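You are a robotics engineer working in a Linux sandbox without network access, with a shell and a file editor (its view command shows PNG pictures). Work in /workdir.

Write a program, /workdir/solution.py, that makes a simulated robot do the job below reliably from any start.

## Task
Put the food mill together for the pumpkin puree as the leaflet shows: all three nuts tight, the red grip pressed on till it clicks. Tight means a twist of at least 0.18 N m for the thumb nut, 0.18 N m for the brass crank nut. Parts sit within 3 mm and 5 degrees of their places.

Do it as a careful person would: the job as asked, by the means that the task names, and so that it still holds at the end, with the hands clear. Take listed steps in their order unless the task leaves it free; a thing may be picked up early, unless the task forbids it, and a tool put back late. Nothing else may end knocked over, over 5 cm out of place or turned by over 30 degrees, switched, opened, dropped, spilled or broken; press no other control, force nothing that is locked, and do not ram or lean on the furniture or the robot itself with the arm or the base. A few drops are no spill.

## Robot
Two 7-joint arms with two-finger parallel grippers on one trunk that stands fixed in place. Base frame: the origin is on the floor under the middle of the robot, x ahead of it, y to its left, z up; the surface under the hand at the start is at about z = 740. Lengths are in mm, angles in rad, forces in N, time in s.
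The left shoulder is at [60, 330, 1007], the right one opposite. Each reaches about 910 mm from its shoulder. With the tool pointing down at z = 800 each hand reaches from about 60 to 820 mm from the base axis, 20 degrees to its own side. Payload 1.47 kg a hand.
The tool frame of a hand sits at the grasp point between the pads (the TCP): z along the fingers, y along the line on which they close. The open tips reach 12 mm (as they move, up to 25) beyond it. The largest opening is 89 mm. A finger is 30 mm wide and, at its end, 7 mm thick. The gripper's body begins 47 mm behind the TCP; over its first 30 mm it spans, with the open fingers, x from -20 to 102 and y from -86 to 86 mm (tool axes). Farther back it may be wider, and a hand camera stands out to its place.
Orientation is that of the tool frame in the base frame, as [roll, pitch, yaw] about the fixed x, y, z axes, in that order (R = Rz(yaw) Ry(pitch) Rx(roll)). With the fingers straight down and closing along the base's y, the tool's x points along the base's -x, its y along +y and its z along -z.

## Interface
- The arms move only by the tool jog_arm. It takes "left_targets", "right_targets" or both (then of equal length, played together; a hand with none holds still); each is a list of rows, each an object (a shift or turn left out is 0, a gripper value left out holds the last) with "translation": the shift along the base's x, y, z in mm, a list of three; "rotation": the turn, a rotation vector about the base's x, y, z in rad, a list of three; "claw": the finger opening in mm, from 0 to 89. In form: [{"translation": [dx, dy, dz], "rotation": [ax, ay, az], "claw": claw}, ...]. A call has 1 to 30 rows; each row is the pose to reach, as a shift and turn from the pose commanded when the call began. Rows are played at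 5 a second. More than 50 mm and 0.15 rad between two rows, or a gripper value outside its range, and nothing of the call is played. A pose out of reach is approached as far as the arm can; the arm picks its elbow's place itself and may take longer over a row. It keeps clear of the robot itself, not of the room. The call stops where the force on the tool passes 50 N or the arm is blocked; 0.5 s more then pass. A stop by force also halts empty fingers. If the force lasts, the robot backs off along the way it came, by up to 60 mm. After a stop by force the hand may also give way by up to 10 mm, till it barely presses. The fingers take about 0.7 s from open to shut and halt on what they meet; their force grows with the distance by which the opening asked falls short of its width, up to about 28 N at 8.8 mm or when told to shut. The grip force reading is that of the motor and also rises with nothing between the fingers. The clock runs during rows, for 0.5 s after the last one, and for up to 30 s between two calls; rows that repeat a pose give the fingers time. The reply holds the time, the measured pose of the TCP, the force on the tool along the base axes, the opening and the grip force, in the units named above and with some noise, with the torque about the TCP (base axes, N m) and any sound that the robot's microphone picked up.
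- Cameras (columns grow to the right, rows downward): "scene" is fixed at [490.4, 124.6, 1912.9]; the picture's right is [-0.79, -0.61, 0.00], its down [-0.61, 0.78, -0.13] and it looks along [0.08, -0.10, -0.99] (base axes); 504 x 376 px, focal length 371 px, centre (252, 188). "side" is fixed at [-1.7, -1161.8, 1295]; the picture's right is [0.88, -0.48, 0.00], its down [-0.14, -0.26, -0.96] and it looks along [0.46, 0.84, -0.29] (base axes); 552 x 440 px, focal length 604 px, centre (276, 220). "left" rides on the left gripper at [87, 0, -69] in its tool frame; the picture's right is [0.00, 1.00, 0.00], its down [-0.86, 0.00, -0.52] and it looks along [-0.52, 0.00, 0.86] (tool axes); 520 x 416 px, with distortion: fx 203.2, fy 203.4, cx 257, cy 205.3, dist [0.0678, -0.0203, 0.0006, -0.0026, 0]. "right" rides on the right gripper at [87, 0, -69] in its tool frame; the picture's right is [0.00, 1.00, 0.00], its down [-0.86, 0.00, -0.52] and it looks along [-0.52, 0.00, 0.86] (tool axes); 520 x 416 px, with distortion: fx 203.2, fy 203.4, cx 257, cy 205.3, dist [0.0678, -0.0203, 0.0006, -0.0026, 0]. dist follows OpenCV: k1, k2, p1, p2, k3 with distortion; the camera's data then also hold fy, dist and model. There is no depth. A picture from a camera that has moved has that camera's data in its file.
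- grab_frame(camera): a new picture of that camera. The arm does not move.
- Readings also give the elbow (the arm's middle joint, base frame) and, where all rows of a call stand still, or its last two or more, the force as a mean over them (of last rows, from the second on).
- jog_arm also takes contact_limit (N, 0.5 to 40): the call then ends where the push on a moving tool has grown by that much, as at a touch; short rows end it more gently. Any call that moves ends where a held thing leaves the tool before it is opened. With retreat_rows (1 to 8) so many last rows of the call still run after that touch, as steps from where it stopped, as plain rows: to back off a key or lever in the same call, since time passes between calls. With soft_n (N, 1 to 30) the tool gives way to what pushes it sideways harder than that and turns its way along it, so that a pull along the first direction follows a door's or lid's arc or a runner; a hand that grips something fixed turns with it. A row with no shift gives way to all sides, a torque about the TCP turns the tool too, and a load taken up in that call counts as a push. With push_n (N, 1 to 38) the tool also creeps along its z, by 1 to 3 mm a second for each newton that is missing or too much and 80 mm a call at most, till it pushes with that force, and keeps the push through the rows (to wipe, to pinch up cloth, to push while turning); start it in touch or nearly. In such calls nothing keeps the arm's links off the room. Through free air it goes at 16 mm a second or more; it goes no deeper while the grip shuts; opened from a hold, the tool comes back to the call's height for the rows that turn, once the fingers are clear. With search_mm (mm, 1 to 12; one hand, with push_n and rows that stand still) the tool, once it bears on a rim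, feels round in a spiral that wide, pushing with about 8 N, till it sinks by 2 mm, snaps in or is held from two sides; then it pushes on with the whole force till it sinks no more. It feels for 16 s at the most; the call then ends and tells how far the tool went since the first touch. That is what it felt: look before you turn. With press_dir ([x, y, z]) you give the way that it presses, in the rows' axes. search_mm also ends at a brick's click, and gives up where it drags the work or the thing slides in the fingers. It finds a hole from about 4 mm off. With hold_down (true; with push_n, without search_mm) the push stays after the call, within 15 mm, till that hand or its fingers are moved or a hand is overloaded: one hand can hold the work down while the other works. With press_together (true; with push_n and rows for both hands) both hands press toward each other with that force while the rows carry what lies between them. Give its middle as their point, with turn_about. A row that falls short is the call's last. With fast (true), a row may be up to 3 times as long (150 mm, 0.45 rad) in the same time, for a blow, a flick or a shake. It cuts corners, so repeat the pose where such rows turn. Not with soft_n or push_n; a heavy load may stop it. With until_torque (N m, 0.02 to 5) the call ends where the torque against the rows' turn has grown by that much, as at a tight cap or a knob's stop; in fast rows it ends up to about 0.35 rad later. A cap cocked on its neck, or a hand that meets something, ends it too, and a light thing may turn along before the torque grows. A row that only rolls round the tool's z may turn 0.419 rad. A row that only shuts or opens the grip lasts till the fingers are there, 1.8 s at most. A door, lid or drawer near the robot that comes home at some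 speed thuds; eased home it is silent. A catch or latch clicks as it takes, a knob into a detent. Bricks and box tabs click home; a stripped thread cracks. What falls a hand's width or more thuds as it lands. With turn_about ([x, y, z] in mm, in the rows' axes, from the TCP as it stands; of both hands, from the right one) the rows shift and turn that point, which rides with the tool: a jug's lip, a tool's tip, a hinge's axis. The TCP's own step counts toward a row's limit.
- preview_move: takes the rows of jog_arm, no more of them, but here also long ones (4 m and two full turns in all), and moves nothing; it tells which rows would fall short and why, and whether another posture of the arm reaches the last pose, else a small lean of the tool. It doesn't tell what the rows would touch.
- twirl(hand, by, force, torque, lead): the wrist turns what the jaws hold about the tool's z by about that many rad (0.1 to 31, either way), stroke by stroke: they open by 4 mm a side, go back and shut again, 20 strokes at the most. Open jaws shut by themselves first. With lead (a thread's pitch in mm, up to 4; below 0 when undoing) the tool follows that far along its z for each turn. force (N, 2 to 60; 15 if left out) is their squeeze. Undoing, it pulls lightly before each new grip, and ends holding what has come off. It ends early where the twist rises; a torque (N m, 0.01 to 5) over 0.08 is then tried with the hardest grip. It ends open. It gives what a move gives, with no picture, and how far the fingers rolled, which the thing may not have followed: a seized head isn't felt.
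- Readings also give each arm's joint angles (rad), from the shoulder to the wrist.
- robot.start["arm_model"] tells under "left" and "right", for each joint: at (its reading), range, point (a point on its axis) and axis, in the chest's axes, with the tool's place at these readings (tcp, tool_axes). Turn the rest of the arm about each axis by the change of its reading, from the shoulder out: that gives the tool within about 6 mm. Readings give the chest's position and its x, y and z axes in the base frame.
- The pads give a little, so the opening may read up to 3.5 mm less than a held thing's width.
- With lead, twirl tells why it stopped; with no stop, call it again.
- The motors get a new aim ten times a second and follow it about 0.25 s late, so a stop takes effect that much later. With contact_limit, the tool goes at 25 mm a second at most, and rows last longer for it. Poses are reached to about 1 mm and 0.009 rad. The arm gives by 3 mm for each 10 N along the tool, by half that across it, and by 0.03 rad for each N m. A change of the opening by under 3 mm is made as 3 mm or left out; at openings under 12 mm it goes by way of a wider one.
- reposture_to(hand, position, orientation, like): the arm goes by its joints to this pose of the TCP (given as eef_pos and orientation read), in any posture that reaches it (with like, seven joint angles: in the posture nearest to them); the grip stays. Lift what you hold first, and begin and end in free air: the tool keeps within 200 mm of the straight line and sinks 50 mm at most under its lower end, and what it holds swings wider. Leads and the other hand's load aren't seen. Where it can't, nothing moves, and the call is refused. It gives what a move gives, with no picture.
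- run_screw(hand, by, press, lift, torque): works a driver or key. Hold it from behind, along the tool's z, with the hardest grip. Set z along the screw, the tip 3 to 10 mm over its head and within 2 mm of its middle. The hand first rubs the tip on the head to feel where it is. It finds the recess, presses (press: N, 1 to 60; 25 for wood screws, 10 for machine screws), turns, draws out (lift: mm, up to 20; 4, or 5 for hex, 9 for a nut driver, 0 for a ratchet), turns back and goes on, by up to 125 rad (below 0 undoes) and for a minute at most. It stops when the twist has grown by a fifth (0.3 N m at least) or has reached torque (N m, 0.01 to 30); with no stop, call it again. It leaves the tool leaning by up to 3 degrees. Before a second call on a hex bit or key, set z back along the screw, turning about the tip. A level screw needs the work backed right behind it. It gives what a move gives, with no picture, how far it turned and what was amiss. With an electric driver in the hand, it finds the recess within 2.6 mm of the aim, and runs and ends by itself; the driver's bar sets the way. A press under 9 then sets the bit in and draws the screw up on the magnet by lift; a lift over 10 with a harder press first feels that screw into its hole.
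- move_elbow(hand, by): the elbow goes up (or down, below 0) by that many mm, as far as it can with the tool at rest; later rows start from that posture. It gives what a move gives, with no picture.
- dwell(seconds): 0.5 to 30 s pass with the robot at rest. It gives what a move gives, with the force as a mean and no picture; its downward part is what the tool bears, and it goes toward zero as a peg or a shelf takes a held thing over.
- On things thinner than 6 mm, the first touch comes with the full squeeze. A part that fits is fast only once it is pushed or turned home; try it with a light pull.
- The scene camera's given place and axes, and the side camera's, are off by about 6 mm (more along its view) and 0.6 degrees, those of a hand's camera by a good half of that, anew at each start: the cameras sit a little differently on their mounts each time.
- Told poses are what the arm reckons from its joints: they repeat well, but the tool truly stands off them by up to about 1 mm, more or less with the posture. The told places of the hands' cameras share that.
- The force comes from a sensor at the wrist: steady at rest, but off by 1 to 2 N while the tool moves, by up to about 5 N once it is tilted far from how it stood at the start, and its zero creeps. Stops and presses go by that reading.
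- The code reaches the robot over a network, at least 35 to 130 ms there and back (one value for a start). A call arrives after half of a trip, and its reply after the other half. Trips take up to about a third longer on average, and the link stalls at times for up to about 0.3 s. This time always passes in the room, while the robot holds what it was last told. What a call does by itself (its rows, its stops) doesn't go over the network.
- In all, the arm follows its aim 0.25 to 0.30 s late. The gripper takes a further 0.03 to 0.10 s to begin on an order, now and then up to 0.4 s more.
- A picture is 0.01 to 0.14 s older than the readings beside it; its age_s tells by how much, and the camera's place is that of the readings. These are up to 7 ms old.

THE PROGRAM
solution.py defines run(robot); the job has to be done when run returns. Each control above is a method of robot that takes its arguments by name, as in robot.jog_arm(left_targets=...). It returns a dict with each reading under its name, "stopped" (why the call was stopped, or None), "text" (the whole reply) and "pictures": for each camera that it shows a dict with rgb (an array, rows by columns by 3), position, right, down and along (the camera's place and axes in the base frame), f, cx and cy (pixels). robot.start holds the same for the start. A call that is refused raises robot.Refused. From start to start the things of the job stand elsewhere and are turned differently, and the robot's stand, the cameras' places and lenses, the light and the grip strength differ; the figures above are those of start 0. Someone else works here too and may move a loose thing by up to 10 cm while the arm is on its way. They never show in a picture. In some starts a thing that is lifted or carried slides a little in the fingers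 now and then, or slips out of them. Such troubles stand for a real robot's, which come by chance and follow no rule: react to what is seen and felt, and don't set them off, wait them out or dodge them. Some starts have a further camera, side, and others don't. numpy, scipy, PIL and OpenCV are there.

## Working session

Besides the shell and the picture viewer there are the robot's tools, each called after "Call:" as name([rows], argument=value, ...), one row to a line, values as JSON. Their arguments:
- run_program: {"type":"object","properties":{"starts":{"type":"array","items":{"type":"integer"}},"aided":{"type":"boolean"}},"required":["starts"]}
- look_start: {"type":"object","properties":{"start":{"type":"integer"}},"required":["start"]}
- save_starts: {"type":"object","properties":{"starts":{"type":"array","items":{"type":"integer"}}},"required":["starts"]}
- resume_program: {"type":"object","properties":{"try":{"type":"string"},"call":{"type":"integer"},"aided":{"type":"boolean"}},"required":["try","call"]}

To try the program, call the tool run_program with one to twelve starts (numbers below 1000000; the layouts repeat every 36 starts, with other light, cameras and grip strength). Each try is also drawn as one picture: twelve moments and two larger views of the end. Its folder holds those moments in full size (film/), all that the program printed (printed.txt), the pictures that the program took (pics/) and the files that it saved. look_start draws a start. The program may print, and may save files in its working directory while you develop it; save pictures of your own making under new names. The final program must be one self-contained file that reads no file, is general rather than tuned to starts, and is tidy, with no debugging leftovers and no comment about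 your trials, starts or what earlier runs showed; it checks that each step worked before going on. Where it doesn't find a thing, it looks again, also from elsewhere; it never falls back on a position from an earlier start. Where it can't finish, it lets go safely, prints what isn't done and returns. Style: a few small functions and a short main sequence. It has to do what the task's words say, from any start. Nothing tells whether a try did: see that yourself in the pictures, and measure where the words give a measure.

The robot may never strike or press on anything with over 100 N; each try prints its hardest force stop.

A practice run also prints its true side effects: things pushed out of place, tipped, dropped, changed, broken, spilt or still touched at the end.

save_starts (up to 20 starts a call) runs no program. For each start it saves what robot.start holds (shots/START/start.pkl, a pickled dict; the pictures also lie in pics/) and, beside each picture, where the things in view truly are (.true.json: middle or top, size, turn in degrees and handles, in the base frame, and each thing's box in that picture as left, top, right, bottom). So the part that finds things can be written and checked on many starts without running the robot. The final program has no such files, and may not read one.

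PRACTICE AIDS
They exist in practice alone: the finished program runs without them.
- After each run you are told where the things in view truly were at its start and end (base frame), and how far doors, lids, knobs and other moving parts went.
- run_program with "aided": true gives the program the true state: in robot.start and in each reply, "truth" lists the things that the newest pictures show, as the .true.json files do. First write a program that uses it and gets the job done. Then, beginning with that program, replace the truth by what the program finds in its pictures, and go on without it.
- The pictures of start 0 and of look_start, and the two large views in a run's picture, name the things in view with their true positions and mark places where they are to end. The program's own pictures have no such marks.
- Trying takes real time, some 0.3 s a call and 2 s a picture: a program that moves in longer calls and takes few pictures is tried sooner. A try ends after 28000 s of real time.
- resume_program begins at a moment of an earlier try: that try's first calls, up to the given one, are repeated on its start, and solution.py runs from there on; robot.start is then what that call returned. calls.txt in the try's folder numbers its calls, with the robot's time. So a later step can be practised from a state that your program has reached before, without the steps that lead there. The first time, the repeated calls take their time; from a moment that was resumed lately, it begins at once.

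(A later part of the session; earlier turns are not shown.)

```bash
cd /workdir; cat src/80_run.py src/90_debug.py
```

```text
# ---------------------------------------------------------------- the job

STEPS = [(DISC, None), (PADDLE, None), (SLEEVE, None), (BAR, None), *[(nut, fasten_bar) for nut in THUMB_NUTS],
         (CRANK, None), (BRASS_NUT, fasten_crank), (GRIP, fasten_grip)]


def withdraw(arms):
    """Puts back what the hands carry, lets go of all else and takes them out of the way."""
    for arm in sorted(arms, key=lambda arm: arm.steadying):
        if arm.load:
            with suppress(Failed):
                set_down(arm, arm.origin)
        if arm.load:
            arm.feel(shift(z=TABLE - arm.pose[2, 3]) @ arm.pose)
        arm.let_go()
        arm.park()


def assemble(arms, part, fasten):
    """Mounts a part and fastens it, trying again after mishaps."""
    avoid = []
    for _ in range(8):
        try:
            if not part.mounted:
                carry(arms, part, avoid)
            if part.mounted and fasten:
                fasten(arms, part)
            part.done = part.mounted
            if part.done:
                return
        except Failed as trouble:
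            print(f'Trying again: {trouble}.')
            withdraw(arms)
            views = locate_mill(arms)
            if part.pose is None or part.pose[2, 3] > TABLE + 28:
                sits(part, views)
    raise Failed(f'the {part.name} could not be fitted')


def run(robot):
    arms = left, right = Arm(robot, 'left'), Arm(robot, 'right')
    left.other, right.other = right, left
    for thing in THINGS:
        thing.pose, thing.mounted, thing.done = None, False, False
    try:
        find_parts(find_fixtures(arms))
        for part, fasten in STEPS:
            assemble(arms, part, fasten)
        set_crank(arms, radians(1.6))
    except Failed as trouble:
        undone = ', '.join(part.name for part, _ in STEPS if not part.done)
        print(f'Not done: {undone or "the crank along the bar"} ({trouble}).')
    with suppress(Failed):
        withdraw(arms)


# ================================================================ debug appendix
import pickle, time, traceback
np.set_printoptions(precision=1, suppress=True, linewidth=250)
_MAXFAIL, _MAXWALL = 5, 4500
_LOG, _VIEWS, _S = open('log.txt', 'w'), open('views.pkl', 'wb'), dict(n=0, t=0, truth={}, t0=time.time(), depth=0)
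_NM = {'bowl': 'food mill bowl', 'sieve disc': 'sieve disc', 'paddle': 'mill paddle', 'cross bar': 'cross bar', 'crank': 'mill crank', 'red grip': 'crank grip',
       'brass nut': 'brass crank nut', 'first thumb nut': 'thumb nut', 'second thumb nut': 'thumb nut', 'sleeve': 'bearing sleeve', 'leaflet': 'leaflet'}
_CEN = {'bowl': (-25.5, 11, 66), 'sieve disc': (0, 0, 10.5), 'paddle': (0, 16, 54), 'cross bar': (0, 0, 3), 'crank': (33, 0, 12.5), 'red grip': (0, 0, 21), 'sleeve': (0, 0, 23.5), 'leaflet': (96, 0, 133)}


def _log(*a):
    print('%4d t%.0f w%.0f' % (_S['n'], _S['t'], time.time() - _S['t0']), ' ' * _S['depth'], *a, file=_LOG, flush=True)


def _desc(t, pose=None):
    pose = t.pose if pose is None else pose
    if pose is None:
        return t.name + ' None'
    c = apply(pose, _CEN.get(t.name, (0, 0, 7.5)))
    s = '%s %s y%.1f t%.1f' % (t.name, c, np.degrees(twist(pose)), np.degrees(tilt(pose)))
    T = _S['truth'].get(_NM[t.name])
    if T:
        x = min(T, key=lambda x: norm(c - x['centre']))
        s += ' ERR %s (y%d t%d)' % (c - x['centre'], x['yaw'], x['tilt'])
    return s


class _Proxy:
    def __init__(self, robot):
        self.r, self.start, self.Refused = robot, robot.start, robot.Refused

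    def __getattr__(self, name):
        def call(**kw):
            try:
                o = getattr(self.r, name)(**kw)
            except self.Refused as e:
                _log('REFUSED', name, str(e)[:300])
                raise
            _S['n'] += 1
            if time.time() - _S['t0'] > _MAXWALL:
                raise RuntimeError('dev guard: time')
            _S['t'] = o.get('time', _S['t'])
            if o.get('truth') and name == 'grab_frame':
                for k in {t['name'] for t in o['truth']}:
                    _S['truth'][k] = [t for t in o['truth'] if t['name'] == k]
            if name != 'grab_frame':
                h = 'left' if 'left_targets' in kw or kw.get('hand') == 'left' else 'right'
                extra = [l[:200] for l in o['text'].split('\n') if l and not l.startswith(('left_', 'right_', 'chest', 'time', 'stops so', 'left joints', 'right joints', 'truth'))]
                _log('.', h[0], len(kw.get(h + '_targets', [])) or name[:3], {k: v for k, v in kw.items() if 'targets' not in k and k not in ('press_dir', 'position', 'orientation', 'like', 'hand')} or '', np.array(o[h + '_eef_pos']), np.degrees(o[h + '_orientation']),
                     'F', o[h + '_wrist_force'], 'T', o[h + '_torque'], 'g', o[h + '_finger_gap'], 'q', np.array(o[h + '_joint angles']), 'Ey', o[h + '_elbow'][1], extra or '')
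            return o
        return call


_look = Arm.look


def _look2(arm):
    v = _look(arm)
    v.n = _S['n']
    p = dict(v.lens)
    p['rgb'] = cv2.imencode('.png', p['rgb'])[1]
    pickle.dump(dict(n=v.n, picture=p, side=arm.side, pose=arm.pose, gap=arm.gap, error=arm.camera_error, truth=dict(_S['truth']), load=arm.load and THINGS.index(arm.load),
                     poses=[t.pose for t in THINGS], mounted=[t.mounted for t in THINGS]), _VIEWS)
    _VIEWS.flush()
    _log('look', arm.side)
    return v


Arm.look = _look2


def _trace(name, after=None, before=None):
    f = globals()[name]

    def g(*a, **kw):
        if before:
            _log('>', name, before(*a, **kw))
        _S['depth'] += 1
        try:
            r = f(*a, **kw)
        except Failed as e:
            _log('FAILED in', name, e)
            if e is not _S.get('last'):
                _S['last'], _S['fails'] = e, _S.get('fails', 0) + 1
            if _S['fails'] >= _MAXFAIL or 'blocked' in str(e):
                raise RuntimeError('dev guard')
            raise
        finally:
            _S['depth'] -= 1
        if after:
            _log('=', name, after(r, *a, **kw))
        return r
    globals()[name] = g


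_match = match


def match(*a):
    _S['match'] = r = _match(*a)
    return r


def _plan(r, arms, part, start, *a):
    if len(r) < 2:
        return 'none'
    return '%.2f %s lean %.0f>%.0f yaw %.0f>%.0f goal %s' % (r[0], r[1].side, *[np.degrees(f(p @ r[2] @ DOWN)) for f in (tilt, twist) for p in (start, r[3])], r[3][:3, 3])


_trace('find', lambda r, t, *a, **k: '%.2f %s' % (r[0], _desc(t, r[1]) if r[1] is not None else t.name))
_trace('calibrate', lambda r, arm: '%s %s %s %s' % (r, arm.camera_error[:3, 3], np.degrees(rotation_vector(arm.camera_error)), _desc(BOWL)))
_trace('find_wall', lambda r, v: r)
_trace('settle', lambda r, t, v: _desc(t))
_bf = best_fit


def best_fit(*a):
    r = _bf(*a)
    _S['match'] = r[0], _S['match'][1]
    return r


_trace('refit_mill', lambda r, *a: '%s m%.2f/%d %s' % (r, *_S['match'], _desc(BOWL)))
_trace('refit_part', lambda r, t, *a: '%s m%.2f/%d %s' % (r, *_S['match'], _desc(t)))
_trace('refit_load', lambda r, arm, v: 'from %s moved %s %s %s' % (_S['held'][:3, 3], (arm.held - _S['held'])[:3, 3], np.degrees(rotation_vector(arm.held @ inv(_S['held']))), _desc(arm.load)))
_rl = refit_load


def refit_load(arm, view):
    _S['held'] = arm.held
    clear = view.clear.copy()
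    _rl(arm, view)
    clear, view.clear = view.clear, clear
    _log('  load match %.2f/%d' % _match(arm.load, arm.load.pose, [view]))
    view.clear = clear


_trace('plan_carry', _plan)
_trace('pick', lambda r, arm, part, *a: 'm%.2f gap %.1f %s' % (_S['match'][0], arm.gap, _desc(part)), lambda arm, part, *a: part.name)
_trace('insert', lambda r, *a: '', lambda *a: '')
_trace('set_down', None, lambda *a: '')
_trace('lower', lambda r, arm, h: '%s above %.1f' % (r, arm.pose[2, 3] - h[2, 3]))
_trace('pass_rim', lambda r, arm, h: '%s above %.1f' % (r, arm.pose[2, 3] - h[2, 3]), lambda arm, h: 'above %.1f' % (arm.pose[2, 3] - h[2, 3]))
_trace('sits', lambda r, t, v: '%s %s' % (r, t.name))
_trace('assemble', lambda r, arms, t, f: 'DONE ' + t.name, lambda arms, t, f: t.name)
_trace('screw', lambda r, arm, t, *a, **k: '%s %s' % (r, t.name), lambda arm, t, arc, *a, **k: '%s arc %d pitch %.0f' % (arm.side, len(arc), np.degrees(tilt(arc[0] @ DOWN))))
_trace('set_crank', lambda *a: 'SET', lambda *a: '')
_trace('carry')
_trace('gauge', lambda r, arm, t: _desc(arm.load, arm.pose @ arm.held))
_play, _strokes = Arm.play, strokes


def strokes(*a):
    _S['turned'] = a[3]
    try:
        return _strokes(*a)
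    finally:
        _S['turned'] = None


def _play2(arm, *a, **k):
    before, shut = arm.pose, arm.gap < 30
    r = _play(arm, *a, **k)
    if _S.get('turned') is not None and shut and arm.gap < 30:
        _S['turned'] -= rotation_vector(arm.pose @ inv(before))[2]
        tq = arm.strain[5] + np.cross(arm.pose[:3, 3] - pivot(arm.pose), arm.strain[:3])[2] / 1000
        if _S['turned'] > 36.5 or tq > 0.06 or arm.other.steadying and _S['turned'] % 6 < 0.85:
            arm.robot.grab_frame(camera=arm.side)
            T = _S['truth']
            if T:
                nut = min(T.get('thumb nut', []) + T.get('brass crank nut', []), key=lambda x: norm(x['centre'] - pivot(arm.pose)))
                _log('TQ %.2f tq %.2f gap %.1f z %.1f nut %d bowl %d %s paddle %d crank %d' % (_S['turned'], tq, arm.gap, pivot(arm.pose)[2], nut['yaw'], T['food mill bowl'][0]['yaw'], T['food mill bowl'][0]['centre'][:2], T['mill paddle'][0]['yaw'], T['mill crank'][0]['yaw']))
    return r


Arm.play = _play2
_trace('locate', None, lambda arms, t: t.name)
for _n in 'fasten_bar', 'fasten_crank', 'fasten_grip':
    _trace(_n, None, lambda *a: '')
STEPS = [(p, f and globals()[f.__name__]) for p, f in STEPS]
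_RECHECK = False
if _RECHECK:
    STEPS.insert(6, STEPS[4])
_ONLY_LOCATE = False
if _ONLY_LOCATE:
    def assemble(arms, part, fasten):
        if HOLDS[part] is NUT_HOLD:
            locate(arms, part)
            arms[0].look()
        if part is GRIP:
            raise Failed('enough')
_run = run


def run(robot):
    try:
        _run(_Proxy(robot))
    except Exception:
        _log(traceback.format_exc())
        print('CRASH', traceback.format_exc()[-300:])
    _log('END')
```

```bash
cd /workdir; cat src/40_arm.py src/50_plan.py
```

```text
# ---------------------------------------------------------------- arms

REACH = 646                         # from the shoulder to the wrist joint
FOLD = 1.0                          # with the wrist bent up further, the robot picks a posture of its own
GIVE = np.array([0.5, 0.5, 0.7])    # how far the tool gives way for each newton


def hand_pose(place, yaw, lean=0.0):
    """The tool at place, with its camera toward yaw and its fingers leaning that way from straight down."""
    return shift(*place) @ turn(z=yaw) @ turn(y=-lean) @ DOWN


@lru_cache
def hand_points(gap):
    """Points on the pads, and points on the rest of the hand."""
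    skins = [block.skin(step) for block, step in zip(hand_shape(gap), (8, 8, 11, 11, 14, 14, 14, 14, 20, 25))]
    return np.vstack(skins[:2]), np.vstack(skins[2:])


def known(*but):
    return [thing for thing in THINGS if thing.pose is not None and thing not in but]


class Ground:
    """A map of the heights of things, and of further points, widened by each of three margins."""
    MARGINS = 2, 6, 14

    def __init__(self, things, points=np.zeros((1, 3))):
        self.maps = self.highest(np.vstack([points, *[apply(thing.pose, thing.points) for thing in things]]))

    def highest(self, points):
        heights = np.zeros((700, 1000), np.float32)
        np.maximum.at(heights, self.cells(points), points[:, 2])
        return [cv2.dilate(heights, cv2.getStructuringElement(cv2.MORPH_ELLIPSE, (m + 1, m + 1))) + m / 2
                for m in self.MARGINS]

    @staticmethod
    def cells(points):
        return (np.clip(points[..., 0] / 2 + 0.5, 0, 699).astype(int),
                np.clip(points[..., 1] / 2 + 500.5, 0, 999).astype(int))

    def overlaps(self, points):
        """For each margin, how far the points would have to rise to be clear."""
        cells = self.cells(points)
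        return [(heights[cells] - points[..., 2]).max(-1) for heights in self.maps]


class Undercut(Ground):
    """Such a map in which there is room under the flare and the handle of the bowl."""

    def __init__(self, things):
        super().__init__(things)
        points = [apply(thing.pose, thing.points) * (1, 1, -(thing is BOWL or thing.mounted)) for thing in things]
        self.roofs = [2000 - depths for depths in self.highest(np.vstack(points) + 2000 * UP)]

    def overlaps(self, points):
        cells, z = self.cells(points), points[..., 2]
        return [((heights[cells] - z) * (z > roofs[cells])).max(-1) for heights, roofs in zip(self.maps, self.roofs)]

    def overhangs(self, points):
        roofs = self.roofs[1][self.cells(points)]
        return ((points[:, 2] < roofs) & (roofs < TABLE + 200)).any()


class Arm:
    """An arm with its hand and camera.

    load is the part in its fingers, held that part's pose in the tool, and origin the pose that it was taken from.
    """

    def __init__(self, robot, side):
        self.robot, self.side = robot, side
        self.model = {name: np.array(value) for name, value in robot.start['arm_model'][side].items()}
        self.chest = shift(*robot.start['chest position'])
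        self.shoulder = apply(self.chest, self.model['point'][0])
        self.roll_sense = -np.sign(self.model['axis'][6] @ self.model['tool_axes'][2])
        self.home = hand_pose((310, self.shoulder[1], 1060), 0)
        self.wall = abs(self.shoulder[1]) + 150     # the y that it keeps short of; at first no more than it needs
        self.camera_error = self.held = self.origin = np.eye(4)
        self.load = self.other = None
        self.steadying = False
        self.read(robot.start)
        self.rest = self.wrench

    def read(self, reply):
        def reading(name):
            return np.array(reply[f'{self.side}_{name}'])
        self.pose = shift(*reading('eef_pos'))
        self.pose[:3, :3] = Rotation.from_euler('xyz', reading('orientation')).as_matrix()
        self.gap, self.joints = float(reading('finger_gap')), reading('joint angles')
        self.wrench, self.text = np.r_[reading('wrist_force'), reading('torque')], reply['text']
        if self.load:
            self.load.pose = self.pose @ self.held
            if self.gap < HOLDS[self.load].width - 5:
                part, self.load.pose, self.load = self.load, None, None
                raise Failed(f'the {part.name} slipped out of the fingers')

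    @property
    def strain(self):
        """The force and torque on the tool, beyond what it last read in free air."""
        return self.wrench - self.rest

    @property
    def yielded(self):
        """How far the tool has given way to that force."""
        return np.clip(GIVE * self.strain[:3], -5, (5, 5, 20))

    def look(self):
        return View(self.robot.grab_frame(camera=self.side)['pictures'][self.side], self)

    def forward(self, joints):
        """The tool's pose and the elbow's place at these joint angles."""
        model, links = self.model, [self.chest]
        for point, axis, change in zip(model['point'], model['axis'], joints - model['at']):
            links.append(links[-1] @ about(point, turn(*axis * change)))
        tool = shift(*model['tcp'])
        tool[:3, :3] = model['tool_axes'].T
        return links[-1] @ tool, apply(links[4], model['point'][3])

    def posture(self, pose):
        """Joint angles for a tool pose, with the elbow up and away from the wall."""
        def misses(joints):
            tool, elbow = self.forward(joints)
            return np.r_[(tool - pose)[:3, 3], 300 * rotation_vector(tool @ inv(pose)),
                         3 * joints[2], joints[4], 0.1 * max(elbow[1] + 175 - self.wall, 0)]
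        outward = self.outward(pose)
        roll = np.clip(wrap(twist(pose @ DOWN) - outward), -3, 3)
        usual = outward * self.model['axis'][0, 2], 0.1, 0, 2, 0, 1.2 - tilt(pose @ DOWN), self.roll_sense * roll
        low, high = self.model['range'].T
        return min((least_squares(misses, np.clip(start, low, high), bounds=(low, high), ftol=1e-4)
                    for start in (usual, [*self.joints[:6], usual[6]])), key=lambda result: result.cost).x

    def wrist(self, poses):
        """Where the wrist joint is with the tool at these poses."""
        along = poses[..., :3, 2]
        behind = poses[..., :3, 3] - 247 * along
        inward = self.shoulder - behind
        return behind + 76 * unit(inward - along * (inward * along).sum(-1, keepdims=True))

    def stretch(self, poses):
        return norm(self.wrist(poses) - self.shoulder, axis=-1)

    def fold(self, poses):
        """About how far the wrist is bent up with the tool at these poses and the elbow high."""
        lean, (x, y, z) = tilt(poses @ DOWN), (poses[:, :3, 3] - 247 * poses[:, :3, 2] - self.shoulder).T
        wrist = hypot(x, y) + 1j * z - 76 * np.exp(1j * lean)
        return lean - 1.35 - np.angle(wrist) + np.arccos(np.minimum(abs(wrist) / 702 + 49 / abs(wrist), 1))

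    def room(self, poses, body):
        """How far the wrist, and points that ride with the tool, keep off the wall."""
        return self.wall - np.maximum(apply(poses, body)[..., 1].max(-1), self.wrist(poses)[..., 1] + 100)

    def outward(self, poses):
        return heading(poses[..., :3, 3] - self.shoulder)

    def coordinates(self, pose, roll=0.0):
        """Place, lean and yaw of a tool pose, with the yaw counted as the wrist would roll to it."""
        near = self.outward(pose) + roll
        yaw = near + wrap(twist(pose @ DOWN) - near)
        return np.r_[pose[:3, 3], rotation_vector(pose @ DOWN @ turn(z=-yaw))[:2], yaw]

    def way_to(self, target, step=45):
        """Poses from here to the target, a row apart."""
        a, b = self.coordinates(self.pose, self.roll_sense * self.joints[6]), self.coordinates(target)
        count = 1 + int(max(norm((b - a)[:3]) / step, (norm((b - a)[3:5]) + abs(b - a)[5]) / 0.14))
        return [shift(*c[:3]) @ turn(*c[3:5]) @ turn(z=c[5]) @ DOWN for c in np.linspace(a, b, count + 1)[1:]]

    def play(self, poses, claws=None, **options):
        """Plays tool poses as rows, with one finger opening or one for each; tells why it stopped, if it did."""
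        claws = np.broadcast_to(claws, len(poses))
        for first in range(0, len(poses), 30):
            rows = [{'translation': (pose - self.pose)[:3, 3].tolist(),
                     'rotation': rotation_vector(pose @ inv(self.pose)).tolist(),
                     **({} if claw is None else {'claw': float(claw)})}
                    for pose, claw in zip(poses[first:first + 30], claws[first:])]
            try:
                reply = self.robot.jog_arm(**{f'{self.side}_targets': rows}, **options)
            except self.robot.Refused as reason:
                raise Failed(f'a move of the {self.side} hand was refused ({reason})')
            self.read(reply)
            if reply['stopped']:
                return reply['stopped']

    def follow(self, poses, claw=None):
        """Moves through free air; a second go makes up for a start at which the tool had given way."""
        stopped = self.play([*poses, poses[-1]], claw)
        if not stopped and not self.is_at(poses[-1]):
            stopped = self.play([*self.way_to(poses[-1]), poses[-1]])
        self.confirm(poses[-1], stopped)

    def is_at(self, target):
        miss = inv(target) @ self.pose
        return norm(miss[:3, 3]) < 4 and norm(rotation_vector(miss)) < 0.04

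    def confirm(self, target, stopped):
        if not self.is_at(target):
            raise Failed(f'the {self.side} hand fell short ({stopped or "out of reach"})')
        self.rest = self.wrench

    def feel(self, target):
        """Moves slowly toward the target; tells whether it touched something on the way."""
        step = 2 if norm((target - self.pose)[:3, 3]) < 25 else 3.5
        return bool(self.play([*self.way_to(target, step), target], contact_limit=4))

    def rise(self, height):
        self.follow(self.way_to(shift(z=height) @ self.pose, 15))

    def back_out(self, body):
        """Takes points that ride with the tool out from under the bowl, by the shortest free and level way."""
        ground = Undercut(known(self.load))
        if not ground.overhangs(apply(self.pose, body)):
            return
        for reach, way in product(range(10, 100, 10), around(16)):
            moves = np.array([shift(r * cos(way), r * sin(way)) for r in range(10, reach + 1, 10)])
            poses = shift(z=5) @ moves @ self.pose
            if not (ground.overhangs(apply(poses[-1], body)) or ground.overlaps(apply(poses, body))[0].max() > 0
                    or self.stretch(poses[-1]) > REACH):
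                self.origin = moves[-1] @ self.origin
                return self.follow(poses)

    def travel(self, target, claw=None):
        """Moves up, over all things and down to the target, once the other arm has made room."""
        if target is not self.home and not self.other.steadying:
            self.other.park()
        load = [apply(self.held, self.load.points[::5])] if self.load else []
        body = np.vstack([*hand_points(20), *hand_points(round(max(self.gap, 20))), *load])
        ground = Ground(known(self.load), apply(self.other.pose, hand_points(89)[1]))

        def lack(poses):
            points = apply(poses, body)
            return np.maximum(ground.overlaps(points)[-1], TABLE + 70 - points[..., 2].min(1))

        if self.pose[2, 3] < TABLE + 110:
            self.back_out(body)
        way = np.array([self.pose, *self.way_to(target)])
        heights = way[:, 2, 3] + np.maximum(lack(way) + 25, 0)
        for index, pose in enumerate(way):
            pose[2, 3] = min(heights[:index + 3].max(), heights[max(index - 2, 0):].max())
            while self.stretch(pose) > REACH + 2:
                pose[:2, 3] += 2 * unit(self.shoulder[:2] - pose[:2, 3])
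            if 0 < index < len(way) - 1:
                pose[1, 3] -= max(20 - self.room(pose, body), 0)
        if norm(way[0] - self.pose) > 3:
            self.follow(self.way_to(way[0]))
        self.swing(way[1:], lambda poses: (lack(poses) + 10, 12 - self.room(poses, body)))
        if norm((target - self.pose)[:3, 3]) > 3 or abs((claw or self.gap) - self.gap) > 2:
            self.follow(self.way_to(target), claw)

    def swing(self, way, dangers):
        """Goes by the joints to the end of the way; by stages, or else by rows, where it would stray into danger."""
        joints = self.posture(way[-1])
        tools, elbows = map(np.array, zip(*map(self.forward, np.linspace(self.joints, joints, 15))))
        strays = joints[5] < -FOLD or any(
            danger.max() > max(0, danger[0], danger[-1]) + 1 for danger in (*dangers(tools), elbows[:, 1] + 150 - self.wall))
        if strays and len(way) > 1:
            self.swing(way[:len(way) // 2], dangers)
            self.swing(way[len(way) // 2:], dangers)
        elif strays or not self.reposture(way[-1], joints):
            self.follow([pose for start, end in zip([self.pose, *way], way) for pose in bridge(start, end)])

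    def reposture(self, target, joints):
        """Goes by the joints to the target; tells whether the robot agreed to that."""
        try:
            reply = self.robot.reposture_to(hand=self.side, position=target[:3, 3].tolist(), like=joints.tolist(),
                                            orientation=Rotation.from_matrix(target[:3, :3]).as_euler('xyz').tolist())
        except self.robot.Refused:
            return False
        self.read(reply)
        self.confirm(target, reply['stopped'])
        return True

    def park(self):
        if norm((self.pose - self.home)[:3, 3]) > 20:
            self.travel(self.home)

    def shut_on(self, width):
        """Shuts the fingers; tells whether they met something of that width."""
        self.play([self.pose] * 2, 0)
        return -4.5 < self.gap - width < 2.5

    def let_go(self, more=18, ease=None):
        """Eases off the force on the tool, by a known shift or as far as it has yielded; then opens the fingers by so much."""
        self.load, self.steadying, claw = None, False, min(self.gap + more, 89)
        self.play([shift(*ease or self.yielded) @ self.pose] * 4, [None, None, claw, claw])


def bridge(start, end):
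    """The pose end, after as many others as it takes to cover the distance to it in rows."""
    back = (start - end)[:3, 3]
    count = 1 + int(norm(back) / 48)
    return [shift(*back * k / count) @ end for k in range(count - 1, -1, -1)]
# ---------------------------------------------------------------- planning

@dataclass
class Hold:
    """The ways to grip a part."""
    width: float
    zone: tuple                     # the stretch of its z that the pads are to bear on
    levels: tuple                   # how high over its bottom the fingers may end
    pitches: range                  # how far the fingers may lean off its z, in degrees
    spins: tuple = tuple(around(24))
    offsets: tuple = (0,)           # along its x
    twins: tuple = (np.eye(4),)     # the ways round that serve alike

    @property
    def opening(self):
        return round(self.width + 18)

    @property
    def tips(self):
        """Where the open fingers end, in the tool's frame."""
        return [(0, side * self.opening / 2, fingertip(self.opening)) for side in (-1, 1)]

    @property
    def spare(self):
        """How far short of a grasp the fingers may stop."""
        return np.clip(self.zone[1] - self.levels[0] - 4, 2.2, 7)

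    def grasp(self, level, pitch, spin=0.0, offset=0.0):
        """A tool pose in the part's frame."""
        hand = hand_pose((offset, 0, 0), spin, radians(pitch)) @ shift(z=9 - fingertip(self.width))
        return shift(z=level - self.lowest(hand, round(self.width))) @ hand

    @staticmethod
    def lowest(hand, gap):
        return min(apply(hand, pad.corners)[:, 2].min() for pad in hand_shape(gap)[:2])

    def grasps(self, pose, floor):
        """The grasps of the part at this pose that keep off the floor, and how poorly each of them bears."""
        for twin, level, pitch, spin, offset in product(self.twins, self.levels, self.pitches, self.spins, self.offsets):
            hand = pose @ twin @ self.grasp(level, pitch, spin, offset)
            up = UP - hand[:3, 1] * hand[2, 1]
            if hand[2, 2] > 0 or up[2] < 0.3:
                continue
            lowest = min(self.lowest(hand, gap) for gap in (round(self.width), self.opening))
            grasp = inv(pose) @ shift(*up / up[2] * max(floor + 0.8 - lowest, 0)) @ hand
            x, _, z = apply(inv(grasp) @ twin, np.linspace((offset, 0, self.zone[0]), (offset, 0, self.zone[1]), 20)).T
            bears = np.mean((abs(x) < 14) & (abs(fingertip(self.width) - 12.5 - z) < 12))
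            poorly = max(1 - bears * max(np.ptp(self.zone) / 9, 1), 0)
            if poorly < 0.6:
                yield grasp, 2 * poorly + 0.004 * abs(offset - self.offsets[0])


@dataclass
class Seat:
    """Where a part goes."""
    host: Thing
    x: float                        # along the host's x
    height: float                   # of its bottom over the table
    entry: float                    # how far above that it first meets the mill
    spins: tuple = tuple(around(24))
    travel: float = 0               # how far it goes down when it is fastened
    rock: float = 0                 # how far it has to be rocked to pass the shoulder of the shaft

    @property
    def home(self):
        return shift(z=-self.travel) @ self.pose

    @property
    def pose(self):
        x, y, _ = apply(self.host.pose, (self.x, 0, TABLE + self.height + self.entry - self.host.pose[2, 3]))
        return shift(x, y, TABLE + self.height) @ turn(z=twist(self.host.pose))


NUT_HOLD = Hold(25.2, (5, 15), (2.5, -1), range(-120, 121, 8))
PIN_HOLD = Hold(8, (12, 25), (13,), range(48, 81, 8), offsets=(PIN,))
HOLDS = {DISC: Hold(18, (5, 21), (10, 6), range(-24, 25, 8)),
         PADDLE: Hold(11.6, (62, 87), (62,), range(-24, 49, 8)),
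         SLEEVE: Hold(22, (20, 47), (28, 18), range(-88, 89, 8), twins=(np.eye(4), shift(z=47) @ DOWN)),
         BAR: Hold(28, (0, 6), (0.8,), range(-15, 16, 5), (0, pi), (0, -20, 20, -40, 40)),
         CRANK: Hold(24, (0, 10), (2,), range(-24, 25, 8), (0, pi), (30, 18, 42, 6)),
         GRIP: Hold(27.6, (28, 38), (20,), range(-120, 121, 8)),
         **dict.fromkeys((*THUMB_NUTS, BRASS_NUT), NUT_HOLD)}
SEATS = {DISC: Seat(BOWL, 0, 33, 0),
         PADDLE: Seat(DISC, 0, 36.3, 18, (0,)),
         SLEEVE: Seat(PADDLE, 0, 66, 78, rock=0.12),
         BAR: Seat(BOWL, 0, 113.4, 31, (0, pi), rock=0.18),
         THUMB_NUTS[0]: Seat(BOWL, STUD, 126.8, 5, travel=6.8),
         THUMB_NUTS[1]: Seat(BOWL, -STUD, 126.8, 5, travel=6.8),
         CRANK: Seat(PADDLE, 0, 123.5, 21, (0,)),
         BRASS_NUT: Seat(PADDLE, 0, 139, 5, travel=5.5),
         GRIP: Seat(CRANK, PIN, 135, 13.5, travel=1.5)}
APPROACH = shift(z=-55)
NOTCH = 0.133           # the turn between the poses of an arc


def effort(arm, poses, ground, gap, rise=0.0):
    """How awkward each tool pose is; infinite where it or the pose so much above is out of reach, or it hits something."""
    lean, outward = tilt(poses @ DOWN), arm.outward(poses)
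    roll = abs(wrap(twist(poses @ DOWN) - outward))
    sideways = sin(lean) * sin(heading(poses[:, :3, 2]) - outward)
    stretch = np.maximum(arm.stretch(poses), arm.stretch(shift(z=rise) @ poses))
    cost = (0.3 * lean + 0.6 * lean ** 2 + 0.4 * sideways ** 2 + 0.03 * roll ** 2 + np.maximum(-poses[:, 2, 0], 0)
            + 0.2 * stretch / REACH + 0.03 * np.maximum(stretch + 8 - REACH, 0)
            + np.maximum(-arm.wrist(poses)[:, 1] / arm.shoulder[1], 0) + 6 * np.maximum(arm.fold(poses) + 0.1 - FOLD, 0))
    able = ((stretch < REACH) & (roll < 2.45) & (lean < 1.55) & (norm(arm.wrist(poses)[:, :2], axis=1) > 230)
            & (poses[:, 1, 3] / arm.shoulder[1] > -0.7))
    if able.any():
        pads, rest = (apply(poses[able], points) for points in hand_points(gap))
        wrist = (poses[able, :3, 3] - 247 * poses[able, :3, 2] - np.outer(45 + 76 * sin(lean[able]), UP))[:, None]
        rest = np.hstack([rest, wrist + [(x, y, 0) for x, y in product((-25, 0, 25), repeat=2)]])
        hits, close, near = (overlap > 0 for overlap in ground.overlaps(np.hstack([pads, rest])))
        low = rest[:, len(hand_points(gap)[1]) // 8:, 2].min(1) - TABLE
        room = np.minimum(low - 10, arm.room(poses[able], hand_points(gap)[1]))
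        cost[able] += np.where(hits | (room < 8), np.inf, close + 0.3 * near + np.maximum(1 - room / 40, 0))
    return np.where(able, cost, np.inf)


def plan_carry(arms, part, start, goals, rise, sweep, avoid=()):
    """The cheapest way to take the part from start to one of the goals: its cost, the arm, the grasp and the goal.

    Grasps with a fingertip near one of the places in avoid are shunned.
    """
    hold, ground, undercut, best = HOLDS[part], Ground(known(part)), Undercut(known(part)), (np.inf,)
    floor = max(apply(start, part.points)[:, 2].min(), TABLE)
    grasps, costs = map(np.array, zip(*hold.grasps(start, floor)))
    hands, goals = start @ grasps, np.concatenate([goals @ twin for twin in hold.twins])
    costs += sweep.clutter(apply(hands, hand_points(hold.opening)[0]), floor)
    costs += sum(2 * np.exp(-(norm(apply(hands, hold.tips) - place, axis=2).min(1) / 10) ** 2) for place in avoid)
    for arm in arms:
        picks = costs + np.maximum(effort(arm, hands, undercut, hold.opening, 40),
                                   effort(arm, hands @ APPROACH, ground, hold.opening, 40))
        for index in picks.argsort():
            if picks[index] >= best[0]:
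                break
            ends = goals @ grasps[index]
            totals = (picks[index] + effort(arm, ends, ground, hold.opening, rise)
                      + 0.02 * np.maximum(arm.stretch(ends) + 25 + 100 * SEATS[part].rock - REACH, 0))
            if totals.min() < best[0]:
                best = totals.min(), arm, grasps[index], goals[totals.argmin()]
    return best


def stopovers(part, sweep):
    """For each way that the part can stand or lie, its poses on a free spot of the table that both arms reach."""
    ground, seat = Ground(known(part)), SEATS[part]
    standing = [] if part is GRIP else [turn(z=twist(seat.pose))]
    lying = [turn(z=toward) @ turn(y=radians(tip)) for tip in part.tips if tip > 80 for toward in around(8)]
    spots = np.array([shift(x, y) for x, y in product(range(420, 561, 15), range(-180, 181, 15))])
    room = np.array([(r * cos(a), r * sin(a), TABLE) for r in range(0, 50, 4) for a in around(48)])
    for attitude in standing + lying:
        covered = apply(spots, np.vstack([room, apply(rest(part, attitude), part.points[::4])]) * (1, 1, 0) + TABLE * UP)
        costs = (10 * (ground.overlaps(covered)[-1] > 0) + sweep.clutter(covered, TABLE)
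                 + norm(spots[:, :2, 3] - (470, 0), axis=1) / 1500)
        if costs.min() < 10:
            yield np.array([spots[costs.argmin()] @ rest(part, attitude @ turn(z=spin)) for spin in seat.spins])


def turning_arc(arm, nut, ground):
    """The best run of free tool poses that grip the nut and go clockwise round it; and its worth."""
    base, best = shift(*SEATS[nut].home[:3, 3]), (0, None)
    for pitch in range(0, 33, 8):
        poses = np.array([base @ NUT_HOLD.grasp(3.5, pitch, arm.outward(base) + a) for a in np.arange(2.39, -2.4, -NOTCH)])
        blocked = effort(arm, poses, ground, NUT_HOLD.opening, 35) > 1.5
        for run in np.split(np.arange(len(poses)), np.flatnonzero(np.diff(blocked)) + 1):
            worth = np.sqrt(len(run)) * (1.3 if pitch == 0 else 1 - pitch / 100)
            if not blocked[run[0]] and len(run) > 4 and worth > best[0]:
                best = worth, poses[run]
    return best


def plan_steadying(arms):
    """Which arm holds the crank by its pin, with which grasp, and the arc on which the other one turns the brass nut."""
    hands = np.array([CRANK.pose @ grasp for grasp, _ in PIN_HOLD.grasps(CRANK.pose, TABLE)])
    ground, best = Ground(known()), (-np.inf,)
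    for arm in arms:
        costs = np.maximum(*(effort(arm, hands @ back, ground, 30, 40) for back in (np.eye(4), APPROACH)))
        fair = costs < costs.min() + 1.5
        for hand, cost in zip(hands[fair], costs[fair]):
            body = apply(hand, np.vstack([block.skin(5) for block in hand_shape(30)]))
            worth, arc = turning_arc(arm.other, BRASS_NUT, Ground(known(BRASS_NUT), body + (0, 0, 6)))
            if worth and min(worth, 5) - cost > best[0]:
                best = min(worth, 5) - cost, arm, inv(CRANK.pose) @ hand, arc
    return best[1:]
```

```bash
cd /workdir; cat src/60_look.py src/35_search.py
```

```text
# ---------------------------------------------------------------- looking round

FLAT = (20, 20, 0.01, 1e-5, 1e-5, 0.3)
NUDGES = np.array([shift(x, y) @ turn(z=yaw / 50) for x, y, yaw in product(range(-18, 19, 2), range(-18, 19, 2), range(-8, 9))])
TURNS = np.array([turn(z=yaw) for yaw in around(240)])


def nearest(arms, place):
    return min(arms, key=lambda arm: norm(arm.shoulder - place))


def overview(arms, attempt=0):
    """Views of the whole table, from other places at each attempt."""
    views = []
    for arm in arms:
        for x, y in (400, 300), (670, 320), (680, 150), (480, 70):
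            place = np.array([x + 25 * sin(2 * attempt), (y - 40 * sin(attempt) ** 2) * np.sign(arm.shoulder[1]), 1000])
            arm.travel(hand_pose(place, 0, 0.3 + x / 3000), 89)
            views.append(arm.look())
    return views


def close_views(arm, place, way=0, low=False):
    """Two views from above of what lies at this place, set apart across this heading."""
    views, height = [], 820 if low else max([930] + [thing.place[2] + 75 for thing in known() if thing.mounted])
    sides = place[:2] - (70, 0) + np.outer((-1, 1), (-sin(way), cos(way))) * (50 if low else 80)
    for x, y in sorted(sides, key=lambda side: norm(side - arm.pose[:2, 3])):
        ahead = np.clip(x, 400, 750)
        pose = hand_pose((ahead, min(y, arm.wall - 135), height), 0, np.clip(0.45 + (x - ahead) / 280, 0, 0.75))
        lack = Ground(known()).overlaps(apply(pose, np.vstack(hand_points(89))))[-1]
        arm.travel(shift(z=max(lack + 15, 0)) @ pose, 89)
        views.append(arm.look())
    return views


def calibrate(arm):
    """Corrects the arm's camera, and the bowl's pose, by three views of the bowl."""
    toward = (BOWL.place - arm.shoulder)[:2]
    place, views, results = (*arm.shoulder[:2] + toward * min(1, 640 / norm(toward)), 965), [], []
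    for roll in -1.7, 0, 1.7:
        arm.travel(hand_pose(place, heading(toward) + roll), 89)
        views.append(arm.look())
    for depth in range(-10, 11, 5):
        arm.camera_error = shift(z=depth)
        pose = fit(BOWL, BOWL.pose, views, slack=FLAT, reaches=(10, 8, 6, 5, 4, 3, 2, 2), calibrate=arm)
        results.append((match(BOWL, pose, views)[0], pose, arm.camera_error))
    share, BOWL.pose, arm.camera_error = max(results, key=lambda result: result[0])
    return share > 0.45


def find_wall(views):
    """The y of the wall on the left: its foot is a dark line all along the table."""
    x, y = np.meshgrid(np.arange(420, 950, 6), np.arange(400, 900, 3))
    dips, across = [], np.ones((21, 1))
    for view in views:
        pixels = view.project(np.dstack([x, y, 0 * x + TABLE]))
        light = np.log(sample(view.image.mean(2), pixels) + 15)
        seen = cv2.erode(sample(view.clear, pixels, cv2.INTER_NEAREST), across)
        dips.append(np.ma.masked_where(seen == 0, cv2.morphologyEx(light, cv2.MORPH_BLACKHAT, across)))
    dips = np.ma.hstack(dips)
    darkness = np.ma.median(dips, axis=1).filled(0) * (dips.count(1) > 40)
    return y[darkness.argmax(), 0] if darkness.max() > 0.15 else None


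def find_fixtures(arms):
    """Finds the wall, the bowl and the leaflets and corrects the cameras; gives the views of the table."""
    for attempt in range(3):
        views, BOWL.pose = overview(arms, attempt), None
        share, BOWL.pose = find(BOWL, Sweep(views, TABLE_AREA), [], 3, FLAT)
        if share and all(calibrate(arm) for arm in arms[::-1]):
            break
    else:
        raise Failed('the bowl was not found')
    wall = find_wall([view for view in views if view.eye[1] > 0])
    for arm in arms:
        arm.wall = wall or arm.wall
    for leaflet in LEAFLETS:
        share, pose = find(leaflet, Sweep(views, LEAFLET_AREA, known()), known(), 2, FLAT)
        leaflet.pose = pose if share > 0.35 else None
    return views


def find_parts(views, first=None, wrong=()):
    """Finds all loose parts anew, beginning with first, which is not at any of the wrong places."""
    loose = sorted((part for part in PARTS if not part.mounted), key=lambda part: part is not first)
    sweep = Sweep(views, TABLE_AREA, known(*loose))
    for part in loose:
        part.pose = None
    for part in loose:
        share, pose = find(part, sweep, known(), 12 if part in (PADDLE, SLEEVE, first) else 5,
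                           wrong=wrong if part is first else ())
        part.pose = pose if share > (0.05 if part is first else 0.2) else None


def find_near(part, place, reach, views):
    return find(part, Sweep(views, (place[:2] - reach, place[:2] + reach), known()), known())


def settle(part, views):
    """Sets the part's pose upright or lying, if it is nearly so and the views agree with that about as well."""
    others, lean = known(part), tilt(part.pose)
    tip = radians(part.tips[-1]) if lean > 1 else 0
    if abs(tip - lean) < 0.55:
        pose = about(part.place, turn(*unit(np.cross(UP, part.pose[:3, 2])) * (tip - lean))) @ part.pose
        lowered = shift(z=TABLE - apply(pose, part.points)[:, 2].min()) @ pose
        share, pose = best_fit(part, [pose, lowered], views, others, (5, 5, 5, 1e-4, 1e-4, 0.2))
        if share > match(part, part.pose, views, others)[0] - 0.04:
            part.pose = pose
    part.pose = on_table(part, part.pose)


def locate(arms, part):
    """Finds a loose part from close by, searching the table again where it is not there; gives the close views."""
    wrong = []
    for attempt in range(5):
        if part.pose is None:
            find_parts(overview(arms, attempt + 1), part, wrong)
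        if part.pose is not None:
            place, part.pose = part.place, None
            arm = nearest(arms, place)
            views = close_views(arm, place, attempt)
            share, pose = find_near(part, place, 125, views)
            if HOLDS[part] is NUT_HOLD and share > 0.15 and (share < 0.45 or tilt(pose) > 0.3):
                views += close_views(arm, pose[:3, 3], heading(pose[:3, 2]), low=True)      # its collar shows edge-on
                share, pose = find_near(part, pose[:3, 3], 30, views)
            if share > 0.34 - 0.03 * attempt:
                part.pose = pose
                settle(part, views)
                return views
            if share < 0.2:
                wrong.append(place)
    raise Failed(f'the {part.name} was not found')


def move(thing, pose):
    """Gives the thing a new pose, and takes its riders along."""
    change = pose @ inv(thing.pose)
    for member in thing, *thing.riders:
        member.pose = change @ member.pose


def locate_mill(arms):
    """Finds the bowl again, in case it was moved; gives close views of it."""
    for attempt in range(4):
        views = close_views(nearest(arms, BOWL.place), BOWL.place, attempt)
        if refit_mill(views, 0.45 - 0.04 * attempt):
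            return views
        share, pose = find(BOWL, Sweep(overview(arms, attempt), TABLE_AREA), [], 3, FLAT)
        if share > 0.2:
            move(BOWL, pose)
    raise Failed('the bowl was not found')


def refit_mill(views, least=0.3):
    """Updates the mill's pose, which may have been nudged; tells whether the views bear it out."""
    others = known(BOWL, *BOWL.riders)
    if match(BOWL, BOWL.pose, views, others)[1] < 100:
        return True
    starts = likeliest(BOWL, BOWL.pose, views, others, about(BOWL.pose[:3, 3], NUDGES), 3)
    share, pose = best_fit(BOWL, [BOWL.pose, *starts], views, others, (3, 3, 0.01, 1e-5, 1e-5, 0.03))
    if share > least:
        move(BOWL, pose)
    return share > least


def refit_part(part, views):
    """Updates the pose of a part in the mill, which may have turned, dipped or gone down; tells whether it shows there."""
    seat, dips = SEATS[part], (0, 0.1) if part is CRANK and not BRASS_NUT.done else (0,)
    starts = [part.pose] if part is PADDLE else [shift(z=-down) @ seat.pose for down in {0, seat.travel}]
    if part is CRANK or part is PADDLE and len(views) > 1:
        level = shift(*seat.pose[:3, 3]) @ turn(z=twist(part.pose))
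        for dip in dips:
            starts += [level @ turn(y=dip), *likeliest(part, level @ turn(y=dip), views, (), about(level[:3, 3], TURNS), 3)]
    share, pose = best_fit(part, starts, views, known(part, *part.riders), (1, 1, 0.4 + seat.travel / 5, 0.01, 0.01, 0.02))
    if share < (0.35 if part is CRANK else 0.25):
        return False
    move(part, pose)
    return True


def inspect(arm, *parts):
    """Takes a look to update the poses of the mill and of these parts in it."""
    view = arm.look()
    if not refit_mill([view]):
        raise Failed('the bowl is not where it was')
    for part in parts:
        if not refit_part(part, [view]):
            raise Failed(f'the {part.name} is not in its place')


def refit_load(arm, view):
    """Updates how the part lies in the fingers, where it may have slid or swung, and takes it out of the view."""
    part, pads, results = arm.load, arm.pose @ shift(z=15), []
    for index, (slide, swing) in enumerate([(0, 0), *product((0, 4, 8), (0, -0.2, 0.2))]):
        start = shift(z=-slide) @ pads @ turn(y=swing) @ inv(pads) @ part.pose
        slack = (2, 0.7, 1, 0.03, 0.1, 0.03) if index else (2, 0.7, 0.4, 0.015, 0.015, 0.03)
        pose = fit(part, start, [view], slack=slack, axes=arm.pose[:3, :3], reaches=(6, 5, 4, 3, 2, 2))
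        results.append((match(part, pose, [view])[0] - 0.06 * bool(index), pose))
    part.pose = max(results, key=lambda result: result[0])[1]
    arm.held = inv(arm.pose) @ part.pose
    view.blank(view.clear, part)
# ---------------------------------------------------------------- finding things

CELL, LAYER = 3.0, 6.0
TABLE_AREA = (230, -540), (980, 640)
LEAFLET_AREA = (680, -800), (960, 300)


class Sweep:
    """The views laid onto level planes, where they agree on the edges that lie at that height."""

    def __init__(self, views, area, others=()):
        self.views, self.layers = views, {}
        self.x, self.y = np.meshgrid(*(np.arange(low, high, CELL) for low, high in zip(*area)), indexing='ij')
        self.clear = [view.clear.copy() for view in views]
        for (view, clear), thing in product(zip(views, self.clear), others):
            view.blank(clear, thing)

    def layer(self, index):
        """Maps of the edges in each of eight directions (in percent), and of the paints, so many layers over the table."""
        if index not in self.layers:
            points = np.dstack([self.x, self.y, 0 * self.x + TABLE + index * LAYER])
            edges, paint, total = 0, {}, 0.15
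            for view, clear in zip(self.views, self.clear):
                pixels = view.project(points).astype(np.float32)
                weight = sample(clear, pixels, cv2.INTER_NEAREST) * (300 / norm(points - view.eye, axis=2)) ** 3
                edges = edges + weight * edge_field(sample(view.image, pixels), 0.12)
                paint = {k: paint.get(k, 0) + weight * sample(v, pixels) for k, v in view.paints.items()}
                total = total + weight
            edges = [np.pad((100 * edges / total * np.exp(-1j * a)).real.round().astype(np.int8), 80) for a in around(8)]
            self.layers[index] = edges, {k: np.float32(v / total) for k, v in paint.items()}
        return self.layers[index]

    def response(self, thing, pose):
        """How well the thing, at this pose about the origin, fits when moved over each cell."""
        edges = moved(pose, thing.outline(pose, (TABLE + 350) * UP))
        edges = edges[(abs(edges[:, 5]) < 0.9) & (edges[:, 2] < TABLE + 135)]
        edges = edges[::len(edges) // 100 + 1]
        rows, columns = self.x.shape
        total = np.zeros_like(self.x, np.int16)
        for x, y, z, dx, dy, _ in edges:
            i, j = 80 + round(x / CELL), 80 + round(y / CELL)
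            maps = self.layer(round((z - TABLE) / LAYER))[0]
            total += maps[round(arctan2(dy, dx) * 8 / pi) % 8][i:i + rows, j:j + columns]
        total = total / np.float32(100 * len(edges))
        if thing.paint:
            paint = self.layer(round((np.percentile(edges[:, 2], 70) - TABLE) / LAYER))[1][thing.paint]
            if thing.paint == 'dotted':
                return cv2.blur(paint, (33, 33))
            total = (total + 0.3) * np.minimum(2 * cv2.blur(paint, (5, 5)), 1)
        return total

    def clutter(self, points, floor):
        """For each set of points, how strongly the edges of things that rise over the floor show under it."""
        first = int((floor - TABLE) / LAYER + 1.4)
        strength = np.max([self.layer(first + k)[0] for k in range(3)], (0, 1)) / 100
        cells = (points[..., :2] - (self.x[0, 0], self.y[0, 0])) / CELL + 80.5
        i, j = np.moveaxis(np.clip(cells, 0, np.array(strength.shape) - 1).astype(int), -1, 0)
        return np.sqrt((strength[i, j] ** 4).mean(-1))

    def guesses(self, thing, tip, count, others, wrong):
        """The likeliest poses of the thing at this tip, at different places that other things leave free."""
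        rises = (0, 7, 14) if thing in PARTS else (0,)
        poses = [shift(z=rise) @ rest(thing, attitude) for attitude in attitudes(thing, [tip]) for rise in rises]
        best, which = np.zeros_like(self.x), np.zeros(self.x.shape, int)
        for index, pose in enumerate(poses):
            response = self.response(thing, pose)
            which[response > best] = index
            best = np.maximum(best, response)
        for x, y, _ in wrong:
            best[hypot(self.x - x, self.y - y) < 25] = 0
        while count and best.max() > 0.05:
            cell = np.unravel_index(best.argmax(), best.shape)
            best[hypot(self.x - self.x[cell], self.y - self.y[cell]) < 15] = 0
            pose = shift(self.x[cell], self.y[cell]) @ poses[which[cell]]
            if not taken(thing, pose, others):
                count -= 1
                yield pose


def taken(thing, pose, others):
    """Whether the thing at this pose would be where one of the others is."""
    middle = apply(pose, thing.middle)
    return any(norm(middle - other.place) < 300 if thing in LEAFLETS and other in LEAFLETS
               else any(piece.contains(apply(inv(other.pose), [middle]), 8)[0] for piece in other.shape)
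               for other in others)


def on_table(thing, pose):
    """The pose, raised as far as it takes to keep the thing out of the table."""
    return shift(z=max(TABLE - apply(pose, thing.points)[:, 2].min(), 0)) @ pose


def rest(thing, attitude):
    """The thing in this attitude on the table, with its middle over the origin."""
    return on_table(thing, attitude @ shift(*-np.array(thing.middle)))


def attitudes(thing, tips):
    for tip, yaw in product(radians(tips), thing.yaws):
        for toward in around(int(max(1, np.sqrt(abs(sin(tip))) * (6 + thing.radius / 4 + 4 * abs(sin(tip)))))):
            yield turn(z=toward) @ turn(y=tip) @ turn(z=yaw - toward)


def best_views(thing, pose, views, others, count=4):
    """The views that show most of the thing, from nearest."""
    points = apply(pose, thing.points[::len(thing.points) // 40 + 1])
    worth = [view.sees(points, others).mean() ** 2 / norm(view.eye - points.mean(0)) for view in views]
    return [views[i] for i in np.argsort(worth)[::-1][:count] if worth[i] > 0.3 * max(worth)]


def paint_contrast(thing, pose, view):
    """How much more of the thing's paint shows within its outline than just round it."""
    area = np.zeros_like(view.clear)
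    cv2.fillConvexPoly(area, cv2.convexHull(view.project(apply(pose, thing.points)).round().astype(np.int32)), 1)
    ring = cv2.dilate(area, np.ones((11, 11))) - cv2.dilate(area, np.ones((5, 5)))
    within, outside = (cv2.mean(view.paints[thing.paint], mask * view.clear)[0] for mask in (area, ring))
    return within - 1.6 * outside


def score(thing, pose, views, others):
    """From 0 to 1, how sure the views make it that the thing lies at this pose."""
    lowest = apply(pose, thing.points)[:, 2].min() - TABLE
    if not views or not -9 < lowest < 25 or taken(thing, pose, others):
        return 0
    share = match(thing, pose, views, others)[0]
    if thing.paint:
        contrast = np.mean([paint_contrast(thing, pose, view) for view in views])
        share *= np.clip(contrast / {'white': 0.12, 'brass': 0.25}.get(thing.paint, 0.5), 0, 1)
    if thing is CRANK:      # the bright top of its pin tells one end from the other
        top = apply(pose, [(PIN, 0, 25)])
        share *= 1 - 0.3 * np.mean([sample(view.paints['black'], view.project(top)[None]) for view in views])
    return share


def lookalikes(thing, pose):
    """Other poses at the same place that are easily taken for this one."""
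    if thing is CRANK:
        return [pose @ about(thing.middle, turn(z=yaw) @ turn(y=dip)) for yaw, dip in product((0, pi), (-0.25, 0, 0.25))]
    if thing is PADDLE:
        return [pose @ shift(z=CLIMB * yaw) @ turn(z=yaw) for yaw in radians((-60, -40, -20, 20, 40, 60))]
    return [shift(*apply(pose, thing.middle)) @ attitude @ shift(*-np.array(thing.middle))
            for attitude in attitudes(thing, thing.tips) if thing.radius < 30]


def find(thing, sweep, others, count=6, slack=(20, 20, 6, 0.4, 0.4, 0.4), wrong=()):
    """The best score that any pose of the thing gets in the sweep's views, and that pose."""
    def refine(pose):
        views = best_views(thing, pose, sweep.views, others)
        pose = fit(thing, pose, views, others, slack)
        return score(thing, pose, views, others), pose

    guesses = [pose for tip in thing.tips for pose in sweep.guesses(thing, tip, count, others, wrong)]
    best = max(map(refine, guesses), key=lambda found: found[0], default=(0, None))
    if best[0] > 0.1:
        best = max([best, *map(refine, lookalikes(thing, best[1]))], key=lambda found: found[0])
    return best
```

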